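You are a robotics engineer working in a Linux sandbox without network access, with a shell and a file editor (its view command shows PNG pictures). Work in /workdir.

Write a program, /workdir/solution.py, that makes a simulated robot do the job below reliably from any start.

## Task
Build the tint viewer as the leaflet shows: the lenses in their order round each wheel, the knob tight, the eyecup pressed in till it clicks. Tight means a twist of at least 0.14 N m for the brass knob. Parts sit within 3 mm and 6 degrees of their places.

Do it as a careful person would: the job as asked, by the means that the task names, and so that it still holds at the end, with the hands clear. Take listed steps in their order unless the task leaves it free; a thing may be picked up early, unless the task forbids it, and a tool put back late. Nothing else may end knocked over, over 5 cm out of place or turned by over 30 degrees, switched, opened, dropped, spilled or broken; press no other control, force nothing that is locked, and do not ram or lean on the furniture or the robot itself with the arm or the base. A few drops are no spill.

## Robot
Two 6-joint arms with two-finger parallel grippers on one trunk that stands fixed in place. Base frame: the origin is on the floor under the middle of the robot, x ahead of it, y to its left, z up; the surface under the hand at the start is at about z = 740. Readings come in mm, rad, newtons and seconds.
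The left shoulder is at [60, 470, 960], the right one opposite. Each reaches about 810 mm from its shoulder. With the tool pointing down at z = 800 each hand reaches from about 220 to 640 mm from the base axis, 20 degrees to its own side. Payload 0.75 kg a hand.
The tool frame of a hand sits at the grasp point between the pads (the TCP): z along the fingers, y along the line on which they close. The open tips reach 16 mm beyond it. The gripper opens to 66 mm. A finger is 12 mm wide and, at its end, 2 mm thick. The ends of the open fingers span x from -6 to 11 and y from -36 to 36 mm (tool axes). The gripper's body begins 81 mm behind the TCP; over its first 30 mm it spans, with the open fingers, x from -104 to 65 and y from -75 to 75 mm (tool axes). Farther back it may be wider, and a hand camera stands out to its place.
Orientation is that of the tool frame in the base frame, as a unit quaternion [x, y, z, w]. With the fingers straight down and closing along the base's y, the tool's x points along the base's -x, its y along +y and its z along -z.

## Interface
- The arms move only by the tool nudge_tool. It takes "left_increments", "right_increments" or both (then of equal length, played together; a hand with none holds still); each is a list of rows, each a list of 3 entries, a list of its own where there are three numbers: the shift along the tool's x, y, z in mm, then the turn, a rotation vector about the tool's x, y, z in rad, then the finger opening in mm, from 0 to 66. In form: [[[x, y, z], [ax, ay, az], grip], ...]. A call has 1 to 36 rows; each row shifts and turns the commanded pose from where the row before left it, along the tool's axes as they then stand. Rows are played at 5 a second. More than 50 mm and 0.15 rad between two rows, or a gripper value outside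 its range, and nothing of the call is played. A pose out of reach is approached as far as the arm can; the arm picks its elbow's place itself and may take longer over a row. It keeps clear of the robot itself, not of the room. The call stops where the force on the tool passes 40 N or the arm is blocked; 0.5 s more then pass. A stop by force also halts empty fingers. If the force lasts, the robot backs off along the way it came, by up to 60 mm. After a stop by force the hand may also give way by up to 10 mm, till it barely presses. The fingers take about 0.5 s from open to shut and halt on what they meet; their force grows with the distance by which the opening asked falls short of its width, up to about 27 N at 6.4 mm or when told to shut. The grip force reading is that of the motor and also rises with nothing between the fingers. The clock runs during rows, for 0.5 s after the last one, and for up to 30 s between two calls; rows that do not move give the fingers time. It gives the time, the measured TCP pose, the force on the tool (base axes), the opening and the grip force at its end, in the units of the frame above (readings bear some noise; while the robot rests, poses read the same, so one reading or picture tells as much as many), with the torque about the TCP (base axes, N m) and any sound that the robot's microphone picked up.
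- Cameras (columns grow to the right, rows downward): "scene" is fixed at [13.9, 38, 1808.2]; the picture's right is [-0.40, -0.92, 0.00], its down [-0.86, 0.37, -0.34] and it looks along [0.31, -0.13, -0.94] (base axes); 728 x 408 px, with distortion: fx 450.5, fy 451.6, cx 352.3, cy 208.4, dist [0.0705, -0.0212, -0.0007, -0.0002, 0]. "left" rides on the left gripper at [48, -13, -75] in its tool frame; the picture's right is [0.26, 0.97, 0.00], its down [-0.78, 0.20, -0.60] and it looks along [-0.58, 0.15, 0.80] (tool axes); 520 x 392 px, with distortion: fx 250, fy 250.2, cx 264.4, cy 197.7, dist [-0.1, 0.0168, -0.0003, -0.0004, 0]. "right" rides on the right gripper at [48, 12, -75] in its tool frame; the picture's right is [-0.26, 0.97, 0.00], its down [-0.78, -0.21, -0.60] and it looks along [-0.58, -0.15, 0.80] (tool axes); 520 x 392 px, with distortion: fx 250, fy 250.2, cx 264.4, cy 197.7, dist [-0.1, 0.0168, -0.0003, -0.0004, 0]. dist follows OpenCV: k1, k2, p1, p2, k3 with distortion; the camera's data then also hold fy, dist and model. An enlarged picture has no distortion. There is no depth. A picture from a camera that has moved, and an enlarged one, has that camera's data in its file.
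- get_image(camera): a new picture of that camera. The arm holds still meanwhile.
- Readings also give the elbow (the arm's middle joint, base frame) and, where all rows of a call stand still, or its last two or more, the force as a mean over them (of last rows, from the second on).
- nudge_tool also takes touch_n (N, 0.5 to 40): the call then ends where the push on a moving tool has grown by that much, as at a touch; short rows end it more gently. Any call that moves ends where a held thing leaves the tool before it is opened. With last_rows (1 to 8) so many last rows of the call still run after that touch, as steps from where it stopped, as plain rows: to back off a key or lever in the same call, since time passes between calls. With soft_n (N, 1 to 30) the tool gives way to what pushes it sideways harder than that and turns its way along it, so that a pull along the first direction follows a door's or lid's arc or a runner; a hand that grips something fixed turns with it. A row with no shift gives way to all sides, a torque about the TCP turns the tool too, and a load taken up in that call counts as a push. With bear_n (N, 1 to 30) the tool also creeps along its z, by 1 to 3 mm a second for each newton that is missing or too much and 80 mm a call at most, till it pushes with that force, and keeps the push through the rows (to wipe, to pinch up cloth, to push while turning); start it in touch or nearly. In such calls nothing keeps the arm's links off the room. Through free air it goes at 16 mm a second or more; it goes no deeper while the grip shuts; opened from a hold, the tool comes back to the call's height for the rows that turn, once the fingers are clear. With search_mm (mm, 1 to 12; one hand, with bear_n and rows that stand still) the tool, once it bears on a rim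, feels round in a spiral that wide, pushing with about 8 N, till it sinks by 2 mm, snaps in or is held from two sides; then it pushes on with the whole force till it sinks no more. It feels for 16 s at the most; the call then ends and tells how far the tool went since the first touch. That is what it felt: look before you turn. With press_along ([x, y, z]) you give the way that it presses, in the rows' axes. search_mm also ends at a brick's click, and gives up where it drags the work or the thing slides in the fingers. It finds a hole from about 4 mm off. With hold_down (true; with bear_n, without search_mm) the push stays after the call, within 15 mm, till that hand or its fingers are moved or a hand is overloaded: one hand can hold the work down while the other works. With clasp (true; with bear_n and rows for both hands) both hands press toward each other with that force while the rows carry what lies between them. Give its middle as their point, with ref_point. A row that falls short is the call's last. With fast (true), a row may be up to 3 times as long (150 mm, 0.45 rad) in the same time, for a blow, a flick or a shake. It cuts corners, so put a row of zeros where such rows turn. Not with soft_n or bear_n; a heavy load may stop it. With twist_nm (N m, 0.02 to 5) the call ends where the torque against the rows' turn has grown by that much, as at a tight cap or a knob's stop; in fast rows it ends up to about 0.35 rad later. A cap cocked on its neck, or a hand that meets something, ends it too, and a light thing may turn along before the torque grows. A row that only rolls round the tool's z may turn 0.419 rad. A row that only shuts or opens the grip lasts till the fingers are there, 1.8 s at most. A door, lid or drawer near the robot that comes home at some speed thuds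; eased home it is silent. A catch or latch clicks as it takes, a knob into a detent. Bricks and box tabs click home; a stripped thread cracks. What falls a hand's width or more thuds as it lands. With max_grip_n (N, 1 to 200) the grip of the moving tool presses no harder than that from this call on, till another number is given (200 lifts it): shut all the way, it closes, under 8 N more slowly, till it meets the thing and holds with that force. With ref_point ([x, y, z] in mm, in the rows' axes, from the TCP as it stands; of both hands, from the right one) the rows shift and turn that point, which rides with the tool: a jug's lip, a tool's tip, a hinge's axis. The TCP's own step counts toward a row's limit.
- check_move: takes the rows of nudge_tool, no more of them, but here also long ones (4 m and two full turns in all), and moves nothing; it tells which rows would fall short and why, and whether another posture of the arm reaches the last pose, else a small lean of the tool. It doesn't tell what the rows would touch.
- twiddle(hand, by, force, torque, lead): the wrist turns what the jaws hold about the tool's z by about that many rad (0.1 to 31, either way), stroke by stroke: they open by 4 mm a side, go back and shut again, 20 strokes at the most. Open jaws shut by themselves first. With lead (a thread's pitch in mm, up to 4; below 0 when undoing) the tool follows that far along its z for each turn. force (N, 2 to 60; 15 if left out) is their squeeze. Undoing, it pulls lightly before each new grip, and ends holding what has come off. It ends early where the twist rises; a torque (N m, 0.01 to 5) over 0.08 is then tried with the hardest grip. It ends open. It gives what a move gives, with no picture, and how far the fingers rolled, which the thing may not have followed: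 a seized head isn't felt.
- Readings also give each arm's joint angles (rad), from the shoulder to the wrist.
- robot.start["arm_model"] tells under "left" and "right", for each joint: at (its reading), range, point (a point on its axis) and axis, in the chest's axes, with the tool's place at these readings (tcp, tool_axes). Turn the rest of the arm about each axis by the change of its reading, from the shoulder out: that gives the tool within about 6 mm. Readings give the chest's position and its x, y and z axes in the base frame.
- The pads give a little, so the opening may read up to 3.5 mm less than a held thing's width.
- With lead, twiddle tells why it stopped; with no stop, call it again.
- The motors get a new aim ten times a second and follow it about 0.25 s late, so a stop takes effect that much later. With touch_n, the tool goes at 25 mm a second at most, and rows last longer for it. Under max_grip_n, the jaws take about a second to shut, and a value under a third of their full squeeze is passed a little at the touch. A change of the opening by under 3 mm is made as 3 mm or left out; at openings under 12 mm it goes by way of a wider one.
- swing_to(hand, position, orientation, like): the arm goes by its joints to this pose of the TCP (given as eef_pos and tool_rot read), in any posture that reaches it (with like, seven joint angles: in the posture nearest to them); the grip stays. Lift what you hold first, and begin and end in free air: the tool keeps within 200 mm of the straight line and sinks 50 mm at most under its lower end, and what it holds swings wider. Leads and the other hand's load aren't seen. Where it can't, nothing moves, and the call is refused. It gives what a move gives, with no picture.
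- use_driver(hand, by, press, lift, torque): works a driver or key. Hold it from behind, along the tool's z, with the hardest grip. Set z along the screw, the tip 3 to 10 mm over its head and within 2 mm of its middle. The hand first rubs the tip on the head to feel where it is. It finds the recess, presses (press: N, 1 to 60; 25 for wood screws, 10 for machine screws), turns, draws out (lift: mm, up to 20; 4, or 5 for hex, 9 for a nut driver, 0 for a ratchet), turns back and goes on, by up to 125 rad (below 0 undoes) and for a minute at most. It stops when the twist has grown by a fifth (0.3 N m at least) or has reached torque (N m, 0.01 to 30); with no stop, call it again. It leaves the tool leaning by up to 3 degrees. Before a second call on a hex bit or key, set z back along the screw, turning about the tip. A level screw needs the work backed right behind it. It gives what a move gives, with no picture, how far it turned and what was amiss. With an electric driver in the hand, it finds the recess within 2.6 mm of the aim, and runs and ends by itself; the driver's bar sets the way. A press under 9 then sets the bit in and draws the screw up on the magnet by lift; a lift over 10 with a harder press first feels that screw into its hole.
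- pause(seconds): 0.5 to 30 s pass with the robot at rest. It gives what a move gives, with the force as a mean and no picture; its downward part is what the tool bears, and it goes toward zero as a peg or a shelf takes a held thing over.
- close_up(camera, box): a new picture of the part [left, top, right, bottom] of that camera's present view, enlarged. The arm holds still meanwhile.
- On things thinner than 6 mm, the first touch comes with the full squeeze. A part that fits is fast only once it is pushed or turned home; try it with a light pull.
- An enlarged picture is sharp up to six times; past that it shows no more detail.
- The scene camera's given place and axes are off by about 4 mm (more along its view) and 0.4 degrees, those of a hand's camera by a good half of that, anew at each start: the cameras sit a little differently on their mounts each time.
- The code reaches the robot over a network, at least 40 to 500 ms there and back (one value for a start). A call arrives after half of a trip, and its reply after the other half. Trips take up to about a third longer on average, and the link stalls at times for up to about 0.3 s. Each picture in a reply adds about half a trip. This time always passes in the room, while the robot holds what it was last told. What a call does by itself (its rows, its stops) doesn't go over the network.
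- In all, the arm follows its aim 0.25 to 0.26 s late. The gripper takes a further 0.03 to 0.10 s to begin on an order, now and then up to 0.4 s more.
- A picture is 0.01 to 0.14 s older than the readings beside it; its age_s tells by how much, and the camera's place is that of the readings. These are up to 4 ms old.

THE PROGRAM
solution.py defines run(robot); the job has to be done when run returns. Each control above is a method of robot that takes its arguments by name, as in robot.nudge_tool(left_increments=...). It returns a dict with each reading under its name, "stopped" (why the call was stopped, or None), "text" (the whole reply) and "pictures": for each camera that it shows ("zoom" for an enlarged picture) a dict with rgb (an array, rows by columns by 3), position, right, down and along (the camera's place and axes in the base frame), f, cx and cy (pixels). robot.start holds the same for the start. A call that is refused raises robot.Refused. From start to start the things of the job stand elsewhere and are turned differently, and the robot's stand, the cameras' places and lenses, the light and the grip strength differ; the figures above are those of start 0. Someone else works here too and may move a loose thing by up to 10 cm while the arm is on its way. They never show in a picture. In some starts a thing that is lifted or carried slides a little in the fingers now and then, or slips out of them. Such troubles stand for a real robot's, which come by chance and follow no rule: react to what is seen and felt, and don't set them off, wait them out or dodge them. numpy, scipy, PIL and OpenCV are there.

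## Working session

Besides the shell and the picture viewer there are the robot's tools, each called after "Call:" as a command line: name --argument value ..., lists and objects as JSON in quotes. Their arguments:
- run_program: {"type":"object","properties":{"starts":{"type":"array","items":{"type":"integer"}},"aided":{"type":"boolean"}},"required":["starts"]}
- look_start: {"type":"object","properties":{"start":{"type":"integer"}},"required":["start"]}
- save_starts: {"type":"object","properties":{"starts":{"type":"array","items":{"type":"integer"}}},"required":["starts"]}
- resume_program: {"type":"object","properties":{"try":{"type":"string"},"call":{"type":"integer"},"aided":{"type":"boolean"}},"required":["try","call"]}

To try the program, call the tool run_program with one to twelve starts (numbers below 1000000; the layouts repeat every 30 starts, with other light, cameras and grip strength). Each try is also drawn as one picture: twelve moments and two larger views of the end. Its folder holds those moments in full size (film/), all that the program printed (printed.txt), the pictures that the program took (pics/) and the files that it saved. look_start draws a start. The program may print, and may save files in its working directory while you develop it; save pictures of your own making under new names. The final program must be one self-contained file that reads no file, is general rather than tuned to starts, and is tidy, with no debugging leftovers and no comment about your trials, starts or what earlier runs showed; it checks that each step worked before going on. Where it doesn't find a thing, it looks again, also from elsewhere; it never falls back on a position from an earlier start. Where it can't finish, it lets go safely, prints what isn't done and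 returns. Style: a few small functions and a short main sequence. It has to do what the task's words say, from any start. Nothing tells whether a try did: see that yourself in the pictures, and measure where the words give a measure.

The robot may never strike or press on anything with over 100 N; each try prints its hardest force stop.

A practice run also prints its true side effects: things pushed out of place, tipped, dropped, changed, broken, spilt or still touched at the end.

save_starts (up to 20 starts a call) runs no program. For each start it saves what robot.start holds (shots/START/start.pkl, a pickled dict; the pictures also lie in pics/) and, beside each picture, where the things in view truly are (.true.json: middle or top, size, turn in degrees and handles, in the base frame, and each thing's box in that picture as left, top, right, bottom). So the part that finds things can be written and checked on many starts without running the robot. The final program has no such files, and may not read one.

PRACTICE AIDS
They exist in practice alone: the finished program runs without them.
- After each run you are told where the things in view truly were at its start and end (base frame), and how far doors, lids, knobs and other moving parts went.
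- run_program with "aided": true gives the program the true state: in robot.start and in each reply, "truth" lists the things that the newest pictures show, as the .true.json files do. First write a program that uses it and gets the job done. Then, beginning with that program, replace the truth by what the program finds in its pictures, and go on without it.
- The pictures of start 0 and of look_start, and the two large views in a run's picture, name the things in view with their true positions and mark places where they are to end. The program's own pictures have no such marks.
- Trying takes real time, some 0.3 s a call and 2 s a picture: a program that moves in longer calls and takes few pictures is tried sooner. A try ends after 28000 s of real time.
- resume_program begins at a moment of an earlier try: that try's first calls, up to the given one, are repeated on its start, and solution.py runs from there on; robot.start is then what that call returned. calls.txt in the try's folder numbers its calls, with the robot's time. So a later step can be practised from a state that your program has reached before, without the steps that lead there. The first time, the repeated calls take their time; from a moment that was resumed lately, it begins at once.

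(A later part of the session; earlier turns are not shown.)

```bash
cd /workdir && cat src/i_main.py src/d_arm.py
```

```text
# ---------------------------------------------------------------- the job

# The leaflet's order, anticlockwise from above, beginning at the post.
LOWER = ("green", "brown", "grey", "red", "orange", "yellow")
UPPER = ("pink", "purple", "black", "blue", "teal", "cream")


def persist(bench, what, step, *arguments):
    """Does a step, and tries it again after a mishap."""
    trouble = None
    for _ in range(10):
        try:
            if trouble is not None:
                recover(bench)
            return step(bench, *arguments)
        except Mishap as mishap:
            trouble = mishap
            print(f"{what}: {mishap}")
    raise Unfinished(f"{what}: {trouble}")


def draw_base_near(bench):
    """Draws the base to where both arms reach all of it."""
    for _ in range(2):
        if norm(work_place(bench)) > 20:
            slide(bench, bench.top, upright(*work_place(bench), 0) @ bench.top.pose())
            bench.find_work(bench.nearest(bench.base.middle()))


def prepare_base(bench):
    """Brings the bare base within reach, and calibrates both arms on it where it then stands."""
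    bench.find_work(bench.nearest(bench.base.middle()))
    draw_base_near(bench)
    mark = len(bench.calibration.marks)
    bench.calibration.marks.append(upright(*bench.base.pose()[:2, 3], PLATE, heading(bench.base.pose())))
    for arm in bench.arms:
        bench.travel(arm, cruising(arm, arm.pose()))
        mark = circle_mark(arm, bench.calibration, BASE, mark, [(250, 0.6, 0), (250, -0.6, 0.2)])
    bench.base.put(bench.calibration.marks[mark])


def fit(bench, shape, seat, name=None):
    return deliver(bench, bench.find(shape, seat.pose(), name), seat)


def align(bench, handle, tolerance=0.03):
    """Turns the top wheel by this part of it until its first lens is in line with the post."""
    wheel = bench.top
    for _ in range(4):
        bench.find_work(bench.nearest(wheel.middle()))
        if wheel is bench.base or abs(heading(wheel.local)) < tolerance:
            return
        slide(bench, handle, wheel.pose() @ upright(0, 0, 0, -heading(wheel.local)))
    raise Mishap("the wheel does not stay in line")


def square_up(bench):
    """Keeps the assembly within reach, and its top wheel in line."""
    bench.follow_trays()
    draw_base_near(bench)
    align(bench, bench.top)


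def mend(bench, lenses):
    """Looks at these lenses in their wheel, and fits again those that have been knocked loose."""
    for lens in lenses:
        arm, seat = bench.nearest(lens.middle()), Seat(bench.top, lens.local, 6)
        bench.find_work(arm)
        lens.put(lens.pose())
        if not bench.sight(arm, lens):
            bench.forget(lens)
        persist(bench, lens.name + " lens", fit, LENS, seat, lens.name)


def cover(bench, shape, seat):
    """Fits a part over the lenses; if it has fallen on them, it comes off first so that they can be seen to."""
    part = bench.find(shape, seat.pose())
    if part.parent is None and adopt(bench, part, seat):
        return part
    if part.parent is None and bench.top_lenses():
        if any(overlap((shape, part.pose()), (LENS, lens.pose())) for lens in bench.top_lenses()):
            set_right(bench, part)
        if bench.dropped:
            mend(bench, bench.top_lenses())
            align(bench, bench.top)
    return fit(bench, shape, seat)


def last_check(bench):
    """Sees to the lenses beside the bridge, and to the top wheel, which can now be turned only by a lens."""
    if bench.dropped:
        mend(bench, [lens for lens in bench.top_lenses() if lens.name != UPPER[0]])
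    align(bench, next(lens for lens in bench.top_lenses() if lens.name == UPPER[3]), 0.04)


def on_axle(bench, height, x=0.0):
    return Seat(bench.base, upright(x, 0, height), STUD - height)


def add_spacer(bench, height):
    persist(bench, "spacer", fit, SPACER, on_axle(bench, height))
    persist(bench, "squaring up", square_up)


def add_wheel(bench, height, colours):
    wheel = bench.top = persist(bench, "wheel", cover, WHEEL, on_axle(bench, height))
    for colour, place in zip(colours, SEATS):
        persist(bench, colour + " lens", fit, LENS, Seat(wheel, upright(*place, 0), 6), colour)


def build(bench):
    persist(bench, "calibration", Bench.set_up)
    persist(bench, "parts", Bench.survey)
    persist(bench, "base", prepare_base)
    add_spacer(bench, 1)
    add_wheel(bench, 9, LOWER)
    add_spacer(bench, 27)
    add_wheel(bench, 35, UPPER)
    add_spacer(bench, 53)
    bridge = persist(bench, "bridge", cover, BRIDGE, on_axle(bench, 61, 54))
    knob = persist(bench, "knob", fit, KNOB, Seat(bridge, upright(-54, 0, 13.5), 6))
    twist = persist(bench, "tightening the knob", screw_home, knob, Seat(bridge, upright(-54, 0, 6)))
    print(f"The knob is tight at {twist:.2f} N m.")
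    for arm in bench.arms:
        arm.clicked = False
    cup = persist(bench, "eyecup", fit, EYECUP, Seat(bridge, upright(0, 0, 2), 5))
    persist(bench, "pressing the eyecup in", press_home, cup)
    persist(bench, "last check", last_check)


def clear_hands(bench):
    """Sets down what a hand still holds, and takes both hands away."""
    for arm in bench.arms:
        try:
            if bench.held(arm):
                put_aside(bench, arm, bench.held(arm))
        except Mishap as mishap:
            print(f"setting a part down: {mishap}")
        try:
            arm.grip(min(arm.gap + 10, 66))
            arm.glide(cruising(arm, arm.pose()), 30)
            arm.go(parking(arm))
        except Mishap as mishap:
            print(f"clearing the hands: {mishap}")


def run(robot):
    bench = Bench([Arm(robot, side) for side in ("left", "right")])
    try:
        build(bench)
        print("The eyecup has clicked, and the tint viewer is built.")
    except (Unfinished, robot.Refused) as trouble:
        print(f"The tint viewer is not finished, from this step on: {trouble}")
    clear_hands(bench)


# ---------------------------------------------------------------- arms

JOINTS = [0, 1, 3, 4, 5, 6]            # the readings hold a seventh joint that never moves
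DOWN = frame(turn=(0, np.pi, 0))
WRIST = np.array([0.0, 0.0, -200.0])   # in the tool frame
STRAIGHT = 606.0                       # from the shoulder to the wrist when the arm is stretched out
STIFFNESS = np.array([45, 250, 170, 10, 90, 6])        # of the joints, in N m per rad
# Expected size of an arm's errors: joint zeros, sag under weight, the shoulder's mount, the gripper's mount.
ERRORS = np.r_[0.03, 0.015, 0.02, 0.08, 0.03, 0.08, 1e-6, 0.01, 0.015, 0.05, 0.04, 1e-6,
               4, 4, 4, 0.007, 0.007, 0.007, 0.5, 0.5, 2, 0.004, 0.004, 0.004]


class Mishap(Exception):
    """Something went wrong, and may be tried again."""


class OutOfReach(Mishap):
    """A move cannot be made; nothing has moved."""


class Unfinished(Exception):
    """The job cannot go on."""


def hand_pose(tip, facing, lean=0.0):
    """The tool with its fingers' ends at a point, its camera looking along `facing`, leaning that way too."""
    return upright(*tip, facing) @ frame(turn=(0, -lean, 0)) @ DOWN @ frame(-TIP)


class Arm:
    """One arm: its calibrated kinematics, moves that make up for friction, its gripper and its camera."""

    def __init__(self, robot, side):
        self.robot, self.side = robot, side
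        model = robot.start["arm_model"][side]
        chest = np.array(robot.start["chest position"])
        self.rest, self.limits = np.array(model["at"])[JOINTS], np.array(model["range"])[JOINTS]
        self.points, axes = np.array(model["point"])[JOINTS] + chest, np.array(model["axis"])[JOINTS]
        self.axes, self.shoulder = axes / norm(axes, axis=1, keepdims=True), self.points[1]
        self.twists = np.zeros((6, 4, 4))
        self.twists[:, :3, :3] = np.cross(np.eye(3), self.axes[:, None])
        self.twists[:, :3, 3] = np.cross(self.points, self.axes)
        self.home = frame(model["tcp"] + chest)
        self.home[:3, :3] = Rotation.from_matrix(np.transpose(model["tool_axes"])).as_matrix()
        picture = robot.start["pictures"][side]
        self.optics = dict(picture, rgb=None, size=picture["rgb"].shape[1::-1])
        self.camera = self.given_camera = inv(self.home) @ camera_pose(picture)
        self.mirror = np.sign(self.axes[5] @ self.home[:3, 2])        # the two arms count their rolls opposite ways
        self.errors, self.opening, self.clicked = np.zeros(len(ERRORS)), 66.0, False
        self.read(robot.start)
        self.sync()

    def read(self, reply):
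        self.q = np.array(reply[self.side + "_joint angles"])[JOINTS]
        self.gap, self.force = reply[self.side + "_finger_gap"], np.array(reply[self.side + "_ft_force"])
        self.twist = reply[self.side + "_torque"][2]
        self.clicked |= any(sound in str(reply.get("heard")) for sound in ("click", "snap"))
        tool = frame(reply[self.side + "_eef_pos"], Rotation.from_quat(reply[self.side + "_tool_rot"]).as_rotvec())
        self.refine(tool, 0.0008)
        if reply["stopped"]:
            self.lose_track()

    def lose_track(self):
        self.aim, self.bias, self.synced = self.q.copy(), np.zeros(6), False

    def sync(self):
        """Rows are steps from a command that cannot be read; this sets it to a known one. Only in free air."""
        self.bias, self.synced = np.zeros(6), True
        self.aim = self.q + self.lag(self.q, 0)
        T, like = self.nominal(self.aim), np.insert(self.aim, 2, 0).tolist()
        position, orientation = T[:3, 3].tolist(), Rotation.from_matrix(T[:3, :3]).as_quat().tolist()
        try:
            self.read(self.robot.swing_to(hand=self.side, position=position, orientation=orientation, like=like))
        except self.robot.Refused:
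            self.lose_track()

    def refine(self, tool, rough):
        """Sharpens the joint readings by the finer reading of the tool's pose, whose turn is good to `rough`."""
        weight = 1 / np.array([0.06, 0.06, 0.06, rough, rough, rough])
        rates = np.vstack([self.rates(self.nominal, self.q) * weight[:, None], np.eye(6) / 0.0007])
        miss = np.r_[difference(tool, self.nominal(self.q)) * weight, np.zeros(6)]
        self.q = self.q + np.linalg.lstsq(rates, miss, None)[0]

    @staticmethod
    def rates(pose_of, q):
        """How the tool shifts and turns with each joint."""
        poses = pose_of(q + 1e-5 * np.eye(7, 6, -1))
        return difference(poses[1:], poses[0]).T / 1e-5

    def links(self, q):
        angle = (q - self.rest)[..., None, None]
        turns = np.eye(4) + np.sin(angle) * self.twists + (1 - np.cos(angle)) * (self.twists @ self.twists)
        return np.stack(list(itertools.accumulate(np.moveaxis(turns, -3, 0), np.matmul)), -3)

    def nominal(self, q):
        """The tool's pose as the robot reckons it."""
        return self.links(q)[..., 5, :, :] @ self.home

    def pose(self, q=None, errors=None):
        """The tool's true pose."""
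        q, e = self.q if q is None else q, self.errors if errors is None else errors
        links = self.links(q)
        weight = (links[..., 5, :, :] @ self.home @ (0, 0, -130, 1))[..., None, :3]
        axes, points = ((links[..., :3, :3] @ v[..., None])[..., 0] for v in (self.axes, self.points))
        lever = np.cross(axes, weight - points - links[..., :3, 3])[..., 2] / 500
        mount = frame(self.shoulder + e[12:15], e[15:18]) @ frame(-self.shoulder)
        return mount @ self.nominal(q + e[:6] + e[6:12] * lever) @ frame(e[18:21], e[21:])

    def bearing(self, point):
        return np.arctan2(*(point[:2] - self.shoulder[:2])[::-1])

    def stretch(self, T):
        """How far the wrist is from the shoulder, for a pose or an array of poses."""
        return norm(T[..., :3, :3] @ WRIST + T[..., :3, 3] - self.shoulder, axis=-1)

    def posture(self, T):
        """Roughly the joint readings for a pose, or for an array of poses."""
        x, y, z = np.moveaxis(T[..., :3, :3] @ WRIST + T[..., :3, 3] - self.shoulder, -1, 0)
        bend, q = np.arccos(np.minimum(self.stretch(T) / STRAIGHT, 1)), np.zeros((*x.shape, 6))
        q[..., 0] = np.sign(self.axes[0, 2]) * np.arctan2(y, x)
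        q[..., 1], q[..., 2] = 1.39 - np.arctan2(z, np.hypot(x, y)) - bend, 0.195 + 2 * bend
        R = self.nominal(q)[..., :3, :3].swapaxes(-1, -2) @ T[..., :3, :3]
        q[..., 3] = self.mirror * np.arctan2(R[..., 1, 2], R[..., 0, 2])
        q[..., 4] = np.arccos(R[..., 2, 2].clip(-1, 1))
        q[..., 5] = self.mirror * np.arctan2(R[..., 2, 1], -R[..., 2, 0])
        return q - self.errors[:6]

    def joints(self, T, margin=0.05):
        """The readings at which the tool truly has this pose; None if it is out of reach or the wrist would lock."""
        q = self.posture(T)
        for _ in range(25):
            q[2] = max(q[2], 0.25)
            step = np.linalg.solve(self.rates(self.pose, q), difference(T, self.pose(q)))
            q = q + step * min(1, 0.4 / (abs(step).max() + 1e-12))
            if abs(step).max() < 1e-5:
                inside = np.all((q > self.limits[:, 0] + margin) & (q < self.limits[:, 1] - margin))
                return q if inside and q[4] > 0.1 + margin else None
        return None

    def need(self, T):
        q = self.joints(T, 0.025)
        if q is None:
            raise OutOfReach(f"the {self.side} arm cannot reach {T[:3, 3].round()}")
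        return q

    def rows(self, aim, pace):
        """Rows that take the command to these joint angles, at about so many mm a row, and end gently."""
        path = self.nominal(np.linspace(self.aim, aim, 9))
        steps = difference(path[1:], path[:-1])
        length = 8 * np.maximum(norm(steps[:, :3], axis=1), 300 * norm(steps[:, 3:], axis=1)).max()
        n = max(2, int(np.ceil(length / pace)))
        path = self.nominal(self.aim + np.r_[np.arange(n), n - 0.3, n][:, None] / n * (aim - self.aim))
        self.aim, steps = aim, difference(inv(path[:-1]) @ path[1:], np.eye(4))
        return [[step[:3].tolist(), step[3:].tolist(), self.opening] for step in steps]

    def still(self, count=1):
        return [[[0, 0, 0], [0, 0, 0], self.opening]] * count

    def play(self, rows, **options):
        for k in range(0, len(rows), 36):
            reply = self.robot.nudge_tool(**{self.side + "_increments": rows[k:k + 36]}, **options)
            self.read(reply)
            if reply["stopped"] and not ("twist_nm" in options and "torque" in reply["stopped"]):
                raise Mishap(f"the {self.side} arm stopped: {reply['stopped']}")
        return reply

    def lag(self, q, way):
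        """How far the aim must lead each joint: its friction when it moves this way, and its sag."""
        out = norm(moved(self.nominal(q), WRIST)[:2] - self.shoulder[:2])
        friction, sag = np.array([[2, 2 + 0.026 * out, 5.5, 1.2, 1.8, 1.2], [0, 0.048 * out - 2.6, 8, 0, 1, 0]]) * 1e-3
        return friction * way - sag + self.bias

    def go(self, *poses, pace=40, learn=0.25):
        """One call through these poses. What the joints then lack goes into the next aims, by the share `learn`."""
        rows, q, pressing = [], self.q, self.force[2]
        for goal in [self.need(T) for T in poses]:
            rows += self.rows(goal + self.lag(goal, np.clip((goal - q) / 0.003, -1, 1)), pace)
            q = goal
        self.play(rows)
        if norm(difference(poses[-1], self.pose())[:3]) > 60:
            self.lose_track()
            raise Mishap(f"the {self.side} arm fell short")
        if self.force[2] > max(24, pressing + 1):
            raise Mishap(f"something is under the {self.side} hand")
        self.bias += learn * np.clip(q - self.q, -0.05 * learn, 0.05 * learn)

    def settle(self, T, tries=3, within=1.3, learn=0.25):
        """Aims at a pose again until the fingers are close to it."""
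        for _ in range(tries):
            if norm(difference(T, self.pose()) * (1, 1, 0.5, 20, 20, 20)) > within:
                self.go(T, pace=10, learn=learn)

    def glide(self, T, stride=18.0, learn=0.25):
        """A straight move in short calls, each of which corrects the one before."""
        start = self.pose()
        way = difference(T, start)
        n = int(np.ceil(max(norm(way[:3]), 100 * norm(way[3:])) / stride))
        for k in range(1, n + 1):
            self.go(stepped(start, way * k / n), pace=10, learn=learn)

    def push(self, q, force):
        """Leans on what the fingers touch at these joint angles, straight down, with about so many N."""
        levers = self.rates(lambda q: self.pose(q) @ frame(TIP), q)[2] / 1000
        self.play(self.rows(q + self.lag(q, np.clip(-levers / 0.1, -1, 1)) - force * levers / STIFFNESS, 5))

    def rolled(self):
        """How far the hand is turned clockwise, as it sees it, on the last joint."""
        return self.aim[5] * self.mirror

    def roll(self, goal, step=0.4, **options):
        """Turns the last joint alone; tells whether the twist stopped it."""
        angle = goal - self.rolled()
        n = int(abs(angle) / step) + 1
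        self.aim = self.aim + (0, 0, 0, 0, 0, angle * self.mirror)
        return self.play([[[0, 0, 0], [0, 0, angle / n], self.opening]] * n, **options)["stopped"]

    def grip(self, opening, force=200):
        self.opening = float(opening)
        self.play(self.still(3), max_grip_n=force)

    def look(self, point=None, radius=None):
        """A picture of all that the hand camera sees, or of so many mm around a point."""
        tool, box = self.pose(), np.array([0, 0, *self.optics["size"]], float)
        if point is not None:
            local = moved(inv(tool @ self.camera), point)
            flat, f = local[:2] / local[2], self.optics["f"]
            bent = flat * (1 + self.optics["dist"][0] * min(flat @ flat, 1))
            middle = bent * f + (self.optics["cx"], self.optics["cy"])
            half = np.minimum(max(radius * f / local[2], 33) * np.array([4 / 3, 1]), box[2:] / 2)
            middle = middle.clip(half, box[2:] - half)
            box = np.r_[middle - half, middle + half]
        picture = self.robot.close_up(camera=self.side, box=box.round(1).tolist())["pictures"]["zoom"]
        self.refine(camera_pose(picture) @ inv(self.given_camera), 0.0001)
        tool = self.pose()
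        return View(picture, tool @ self.camera, [moved(tool, body) for body in finger_bodies(self.gap)])

    def vantage(self, point, distance, facing, lean=0.0):
        """The tool's pose from which the point shows between the fingers' ends, so far from the camera."""
        T, eye = hand_pose(point, facing, lean), self.camera[:3, 3]
        return T @ frame((eye - TIP) * (distance / norm(eye - TIP) - 1))
```

```bash
cd /workdir && cat src/f_bench.py
```

```text
# ---------------------------------------------------------------- what is where

STOCK = {WHEEL: 2, BRIDGE: 1, EYECUP: 1, LENS: 12, KNOB: 1, SPACER: 3}
STANDS = {BRIDGE: 10, SPACER: 6}       # these parts lie on stands of this height in the trays
BERTHS = ((66, 35), (66, -35))         # where there is room for a wheel in the left tray and in the right one
COLOURS = {"green": (97, 183, 98), "brown": (153, 105, 76), "grey": (185, 177, 165), "red": (245, 86, 81),
           "orange": (240, 159, 91), "yellow": (250, 245, 125), "pink": (253, 200, 222), "purple": (152, 99, 188),
           "black": (86, 80, 72), "blue": (82, 115, 205), "teal": (73, 200, 180), "cream": (238, 236, 220)}
PAINTS = {WHEEL: (95, 92, 91), BRIDGE: (80, 133, 208), EYECUP: (72, 68, 66), KNOB: (185, 138, 37),
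          SPACER: (245, 245, 242)}
CRUISE = 878.0                         # the height at which the fingers' ends pass over everything
OVERVIEW = [(-20, 0, 0), (0, -100, 0.5), (-60, 80, -0.6), (-60, -190, 0), (60, 0, 1), (60, -190, -0.6)]
COMPASS = polar(1, np.arange(120) * np.pi / 60)


class Part:
    """A thing that lies loose, or rides on a parent: another part or an arm."""

    def __init__(self, shape, T, colour=None, viewer=None, fallen=False):
        self.shape, self.local, self.parent = shape, T, None
        self.colour, self.viewer, self.fallen, self.name = colour, viewer, fallen, None

    def pose(self):
        return self.local if self.parent is None else self.parent.pose() @ self.local

    def middle(self):
        return moved(self.pose(), self.shape.middle)

    def put(self, T, parent=None):
        self.parent, self.local = parent, T if parent is None else inv(parent.pose()) @ T


def extent(shape, T):
    """How far a part's footprint reaches in each direction of the compass."""
    return (moved(T, shape.skin)[:, :2] @ COMPASS).max(0)


def apart(a, b):
    """The gap between two footprints."""
    return (-a - np.roll(b, len(b) // 2)).max(-1)


def overlap(a, b):
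    """Whether the footprints of two (shape, pose) pairs overlap."""
    return apart(extent(*a), extent(*b)) < 0


def raised(T, height):
    return frame((0, 0, height)) @ T


def within_reach(arm, T):
    """T, drawn in toward the arm as far as its reach demands."""
    while arm.stretch(T) > 596:
        T = upright(*polar(-2, arm.bearing(moved(T, WRIST))), 0) @ T
    return T


def cruising(arm, T):
    """The pose above T at which the tool may travel."""
    return within_reach(arm, raised(T, max(0, CRUISE - moved(T, TIP)[2])))


def turn_toward(arm, T):
    """The turn from the arm's direction after which its camera faces the upper side of a slanting part."""
    back = -T[:2, 2] if T[2, 2] > -0.01 else T[:2, 2]
    return np.clip(wrapped(np.arctan2(back[1], back[0]) - arm.bearing(T[:3, 3])), -1.9, 1.9) * (norm(back) > 0.3)


def park(arm):
    if norm(difference(arm.pose(), parking(arm))[:3]) > 40:
        arm.go(cruising(arm, arm.pose()), parking(arm))


class Bench:
    """The arms and all that is known about the things before them."""

    def __init__(self, arms):
        self.arms, self.parts, self.stands, self.trays = arms, [], [], []
        self.calibration = self.base = self.top = None        # `top`: the base, or the last wheel on it
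        self.lost, self.blocked = [], []                      # where parts went missing; tool poses that did not work
        self.shaken = False                                   # whether a mishap may have moved the assembly
        self.dropped = False                                  # whether anything has fallen out of a hand

    def set_up(self):
        """Calibrates the arms, and finds the base, the wheels and the trays."""
        self.calibration, base, wheels = calibrate(self.arms)
        self.base = self.top = Part(BASE, base)
        self.parts = [self.base] + [Part(WHEEL, T) for T in wheels]
        self.trays = [self.find_tray(upright(*T[:2, 3] - berth, TABLE)) for T, berth in zip(wheels, BERTHS)]
        if any(T is None for T in self.trays):
            raise Mishap("a tray is nowhere to be seen")

    def front(self):
        """Where the table's top safely begins, a little before the trays."""
        return min(T[0, 3] for T in self.trays) - 200

    def things(self, *but):
        return [(p.shape, p.pose()) for p in self.parts if p not in but]

    def family(self, part):
        """A part and all that rides on it."""
        return [part] + [kin for p in self.parts if p.parent is part for kin in self.family(p)]

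    def whole(self, part, shapes=tuple(STOCK)):
        """One shape for a part and those things of these shapes that ride on it."""
        kin = [p for p in self.family(part) if p is part or p.shape in shapes]
        return joined([(p.shape, inv(part.pose()) @ p.pose()) for p in kin])

    def loose(self, shape):
        return [p for p in self.parts if p.shape is shape and not isinstance(p.parent, Part)]

    def top_lenses(self):
        return [p for p in self.parts if p.shape is LENS and p.parent is self.top]

    def held(self, arm):
        return next((p for p in self.parts if p.parent is arm), None)

    def other(self, arm):
        return self.arms[1 - self.arms.index(arm)]

    def nearest(self, point):
        return min(self.arms, key=lambda arm: norm(point[:2] - arm.shoulder[:2]))

    def forget(self, part):
        self.parts.remove(part)
        self.lost.append(part.middle())

    def obstacles(self, part, T):
        """Points on all that stands near a pose and might be in the way of fingers that hold the part there."""
        own = part.shape.skin[part.shape.skin[:, 2] > 40]
        things = self.things(part) + self.stands + [(RIM, tray) for tray in self.trays]
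        points = np.vstack([moved(T, own)] + [moved(pose, shape.skin) for shape, pose in things])
        high = points[:, 2] > moved(T, part.shape.skin)[:, 2].min() - 6
        return points[high & (norm(points[:, :2] - T[:2, 3], axis=1) < 220)]

    def lowest(self, arm, part, T):
        """The lowest pose over T at which a held part and the hand stay well clear of everything."""
        points, own = self.obstacles(part, T @ part.local), moved(T @ part.local, part.shape.skin)
        under = points[norm(points[:, :2] - own[:, :2].mean(0), axis=1) < part.shape.radius + 12, 2]
        T = raised(T, under.max(initial=FLOOR) + 14 - own[:, 2].min())
        while clearance(T, part.shape.width + 10, points) < 8:
            T = raised(T, 8)
        return T

    def low_way(self, arm, part, T):
        """Poses by which a held part gets to T no higher than need be, so that it would not fall far."""
        n = int(max(norm(difference(T, arm.pose())[:2]) / 60, 1)) + 1
        path = arm.pose(np.linspace(arm.q, arm.need(T), 3 * n + 1))
        heights = [self.lowest(arm, part, raised(P, TABLE - P[2, 3]))[2, 3] for P in path]
        way = [raised(P, max(heights[max(k - 3, 0):k + 4]) - P[2, 3]) for k, P in enumerate(path) if k % 3 == 0]
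        return [within_reach(arm, P) for P in way]

    def travel(self, arm, T):
        """Takes one hand over everything to a pose, with the other one out of its way."""
        park(self.other(arm))
        start, part, way = arm.pose(), self.held(arm), []
        if norm(difference(T, start)[:2]) > 20:
            way = self.low_way(arm, part, T) if part else [cruising(arm, start), cruising(arm, T)]
            way = way[int(way[0][2, 3] < start[2, 3] + 8):len(way) - int(way[-1][2, 3] < T[2, 3] + 8)]
        arm.go(*way, T, pace=30 if part else 40, learn=0.3)

    def watch(self, arm, point, distance, turn=0.0, lean=0.15):
        """Points an empty hand's camera at a point, past the wheels, turned about so far from the arm's direction."""
        def hindrance(T):
            unfit = any(arm.joints(P, 0.12) is None for P in (T, cruising(arm, T))) or clearance(T, 66.0, points) < 9
            screens = sum(self.screened(point, (T @ arm.camera)[:3, 3], margin) for margin in (0, 12))
            return unfit * arm.stretch(T), screens, tilt(T @ DOWN) > 0.57

        points = np.vstack([moved(T, shape.skin) for shape, T in self.things()])
        poses = [reachable(arm, functools.partial(arm.vantage, point, distance, arm.bearing(point) + turn + more), lean)
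                 for more in (0, 0.7, -0.7, 1.4, -1.4, -turn)]
        arm.opening = 66.0
        self.travel(arm, within_reach(arm, min(poses, key=hindrance)))

    def screened(self, point, eye, margin):
        """Whether the wheels on the base hide a point that lies lower than they do."""
        point, eye = moved(inv(self.top.pose()), [point, eye])
        return self.top is not self.base and point[2] < 0 and STACK.hides(point[None], eye, margin)[0]

    def find_tray(self, guess):
        """The pose of the tray that lies about there; None if it does not show."""
        arm = self.nearest(guess[:3, 3])
        for facing in (0, 0.7, -0.7):
            self.watch(arm, guess[:3, 3], 400, facing - arm.bearing(guess[:3, 3]), -0.1)
            T, quality = arm.look().locate(TRAY, guess, 110, spins(np.arange(-0.32, 0.33, 0.04)), others=self.things())
            if quality > 0.45:
                return upright(*T[:2, 3], TABLE, heading(T))
        return None

    def follow_trays(self):
        """Looks whether a tray has been moved: then its stands have gone with it, and its parts may have slid."""
        for k, old in enumerate(self.trays):
            T, tray = self.find_tray(old), (TRAY, old)
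            if T is not None and norm(difference(T, old) * (1, 1, 0, 0, 0, 150)) > 20:
                self.stands = [(shape, T @ inv(old) @ pose if overlap(tray, (shape, pose)) else pose)
                               for shape, pose in self.stands]
                fitted = self.family(self.base)
                self.parts = [p for p in self.parts if p in fitted or not overlap(tray, (p.shape, p.pose()))]
                self.trays[k], self.lost = T, []

    def sight(self, arm, part):
        """Measures a part that is about where it should be, and tells whether it is."""
        if part is self.top:
            return self.sight_work(arm)
        view = arm.look(part.middle(), part.shape.radius + 13)
        turns = UNTURNED if part.shape.repeat == ROUND else WAVERING
        T, quality = view.measure(part.shape, part.pose(), 12, turns, self.things(*self.family(part)))
        if quality > 0.45:
            part.put(T, part.parent)
        return quality > 0.45

    def move_work(self, T):
        """Notes where the assembly's top part stands; the base goes with it, but does not turn with a wheel."""
        self.base.put(frame(T[:3, 3] - self.top.pose()[:3, 3]) @ self.base.pose())
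        self.top.put(upright(*T[:3, 3], heading(T)), self.top.parent)

    def locate_top(self, view):
        """The pose of the assembly's top part with all that rides on it; None if it is not about where it was."""
        shape, others = self.whole(self.top), self.things(*self.family(self.top))
        turns = spins(np.arange(-8, 9) * 0.06) if self.shaken else WAVERING
        T, quality = view.locate(shape, self.top.pose(), 12, turns, UPRIGHT, others)
        if self.top_lenses() and quality < 0.62:       # if it has been moved, one lens may pass for its neighbour
            elsewhere, rival = view.spot(shape, T, 110, self.things(*self.family(self.base)))
            if rival > quality + 0.05 and norm(elsewhere[:3, 3] - T[:3, 3]) > 20:
                return None
        return T if quality > 0.45 - 0.015 * len(self.top_lenses()) else None       # the lenses have some play

    def sight_work(self, arm):
        """Measures where the assembly is by its top part, then how the base is turned under it."""
        base, top = self.base, self.top
        view = arm.look(top.middle(), 125)
        T = self.locate_top(view)
        if T is None:
            return False
        self.move_work(T)
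        if top is not base:
            others = self.things(base, *(p for p in self.family(base) if p.shape is BRIDGE))
            turns = spins(np.arange(-0.2, 0.21, 0.025))
            under, quality = view.locate(self.whole(base, [BRIDGE]), base.pose(), 1, turns, PINNED, others)
            if quality > 0.45:
                base.put(upright(*base.pose()[:3, 3], heading(under)))
                self.move_work(T)
        self.shaken = False
        return True

    def find_work(self, arm):
        """Finds the assembly with an empty hand, also if someone has moved it."""
        point = self.top.pose()[:3, 3]
        for shift in [None, *AROUND]:
            if shift is not None:
                self.watch(arm, point + (*shift, 0), 400, lean=0.0)
                T, quality = arm.look().spot(self.whole(self.base), self.base.pose(), 130)
                if quality < 0.4:
                    continue
                self.base.put(upright(*T[:2, 3], PLATE, heading(T)))
            self.watch(arm, self.top.pose()[:3, 3], 270, lean=0.0)
            if self.sight_work(arm):
                return
        raise Unfinished("the base is nowhere to be seen")

    def missing(self):
        return [shape for shape, count in STOCK.items() if sum(p.shape is shape for p in self.parts) < count]

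    def colours(self, shape):
        """The colours that a missing part of this shape may have."""
        known = [p.name for p in self.parts]
        return [PAINTS[shape]] if shape in PAINTS else [rgb for name, rgb in COLOURS.items() if name not in known]

    def is_new(self, shape, T):
        return all(norm(moved(T, shape.middle) - p.middle()) > 12 for p in self.parts if p.shape is shape)

    def has_room(self, shape, T):
        """Whether a part can lie in this pose: neither in the table nor in a part that is known."""
        skin = moved(T, shape.skin)
        inside = np.any([other.holds(moved(inv(pose), skin)) for other, pose in self.things()], 0)
        return self.is_new(shape, T) and inside.mean() < 0.1 and skin[:, 2].min() > TABLE - 8

    def confirm(self, arm, shape, T):
        """Tells whether a part shows in the same pose from another side too."""
        point = moved(T, shape.middle)
        for turn in (0.8, -0.8):
            self.watch(arm, point, 240, turn_toward(arm, T) + turn)
            view = arm.look(point, shape.radius + 14)
            view.favour(self.colours(shape), point)
            again, quality = view.measure(shape, T, 9, others=self.things())
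            if quality > 0.5:
                return norm(moved(again, shape.middle) - point) < 7
        return False

    def inspect(self, shape, guess, fallen=True, least=0.55):
        """Takes a close, slanting look at what may be a part; notes it if it fits well enough, and tells so."""
        point = moved(guess, shape.middle)
        arm = self.nearest(point)
        self.watch(arm, point, 240, turn_toward(arm, guess))
        view = arm.look(point, shape.radius + (22 if fallen else 14))
        view.favour(self.colours(shape), point)
        T, quality = view.measure(shape, guess, 14, shape.yaws(), self.things())
        if fallen and quality < 0.85:
            tumbled = view.tumble(shape, guess, self.things())
            T, quality = tumbled if tumbled[1] > quality + 0.03 else (T, quality)
        sure = quality > (0.88 if fallen else 0.8)
        if quality < least or not self.has_room(shape, T) or not (sure or self.confirm(arm, shape, T)):
            return False
        self.parts.append(Part(shape, T, view.colour(shape, T), arm, fallen))
        if shape in STANDS and not fallen:
            self.stands.append((shape, raised(T, -STANDS[shape])))
        return True

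    def guesses(self, view, point, fallen):
        """The (shape, pose) pairs of what may be missing parts in a picture of this point, likeliest first."""
        view.ignore(self.things() + [(TRAY, T) for T in self.trays])
        view.confine(self.front(), self.front() + 390, TABLE)
        guesses, floor = [], upright(*point[:2], FLOOR)
        for shape in self.missing():
            view.favour(self.colours(shape), point)
            if fallen:
                peaks = [peak for T, radius in ((floor, 135), (raised(self.top.pose(), 10), 70))
                         for peak in view.search(shape, T, radius, shape.tumbles(), (), 2 + shape.radius / 20, True)]
            else:
                peaks = view.search(shape, raised(floor, STANDS.get(shape, 0)), 220, shape.yaws(), spacing=4)
            guesses += [(score, shape, T) for score, T in peaks if score > (0.25 if fallen else 0.4)]
        return [guess[1:] for guess in sorted(guesses, key=lambda guess: -guess[0])]

    def scan(self, point, turn, fallen, least):
        """Searches one picture for the parts that are missing, and inspects the likeliest places."""
        arm, seen, misses = self.nearest(point), [], 0
        self.watch(arm, point, 370, turn, 0.0)
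        view = arm.look(point, 110) if fallen else arm.look()
        for shape, T in self.guesses(view, point, fallen):
            middle = moved(T, shape.middle)
            if misses == 3 or shape not in self.missing():
                continue
            fresh = all(norm(middle - place) > reach or kind not in (shape, None) for kind, place, reach in seen)
            if fresh and self.is_new(shape, T) and not self.screened(middle, view.eye, -8):
                found = self.inspect(shape, T if fallen else view.fit(shape, T)[0], fallen, least)
                seen.append((None if found else shape, middle, shape.radius + 8))
                misses += not found

    def viewpoints(self):
        """Where and how to look: wide over the trays, or closely where a part was lost; then closely everywhere."""
        middle = np.mean([T[1, 3] for T in self.trays])
        near = [np.r_[lost[:2], FLOOR] for lost in self.lost] + [self.top.middle()]
        grid = [np.r_[self.front() + x, middle + y, FLOOR] for x in (90, 270) for y in range(-380, 381, 190)]
        if self.lost:
            grid.sort(key=lambda point: norm(point - self.lost[0]))
            yield from ((point, turn, True, 0.55) for turn in (0, 0.9, -0.9) for point in near)
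        else:
            for (x, y, turn), (T, side) in itertools.product(OVERVIEW, zip(self.trays, (1, -1))):
                yield T[:3, 3] + (x, y * side, FLOOR - TABLE), turn * side, False, 0.7
        yield from ((point, turn, True, least) for turn, least in ((0.4, 0.55), (-0.6, 0.48)) for point in near + grid)

    def review_lenses(self):
        """Checks that no lens has been moved and so been counted twice."""
        for lens in sorted(self.loose(LENS), key=lambda lens: lens.middle()[1]):
            arm = self.nearest(lens.middle())
            self.watch(arm, lens.middle(), 240)
            if not self.sight(arm, lens):
                self.forget(lens)

    def survey(self):
        """Looks from one place after the other until all parts are known."""
        if self.lost and self.missing():
            self.follow_trays()
        for viewpoint in self.viewpoints():
            with contextlib.suppress(OutOfReach):
                if self.missing():
                    self.scan(*viewpoint)
        if self.missing():
            raise Unfinished("a part is nowhere to be seen")
        self.lost = []
        if any(lens.name is None for lens in self.loose(LENS)):
            self.review_lenses()
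            if self.missing():
                raise Mishap("a lens has been moved")
            self.name_lenses()

    def name_lenses(self):
        """Gives each lens the name of its colour, allowing for the two cameras' casts."""
        lenses, names = [p for p in self.parts if p.shape is LENS], np.array(list(COLOURS))
        miss = np.array([p.colour for p in lenses])[:, None] - np.log(np.array(list(COLOURS.values())) + 8)
        named = np.array([names == p.name for p in lenses])
        for _ in range(3):
            rows, columns = linear_sum_assignment((miss ** 2).sum(2) - 99 * named)
            for same in ([p.viewer is arm for p in lenses] for arm in self.arms):
                miss[same] -= np.median(miss[rows, columns][same], 0) if sum(same) > 2 else 0
        for lens, name in zip(lenses, names[columns]):
            lens.name = name

    def find(self, shape, seat, name=None):
        """A loose part of this kind: the one in a hand, else one that has fallen, else the nearest to its seat."""
        if shape in self.missing():
            self.inspect(shape, seat)
        self.survey()
        parts = [p for p in self.loose(shape) if p.name == name]
        return min(parts, key=lambda p: (p.parent is None, not p.fallen, norm(p.middle() - seat[:3, 3])))
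```

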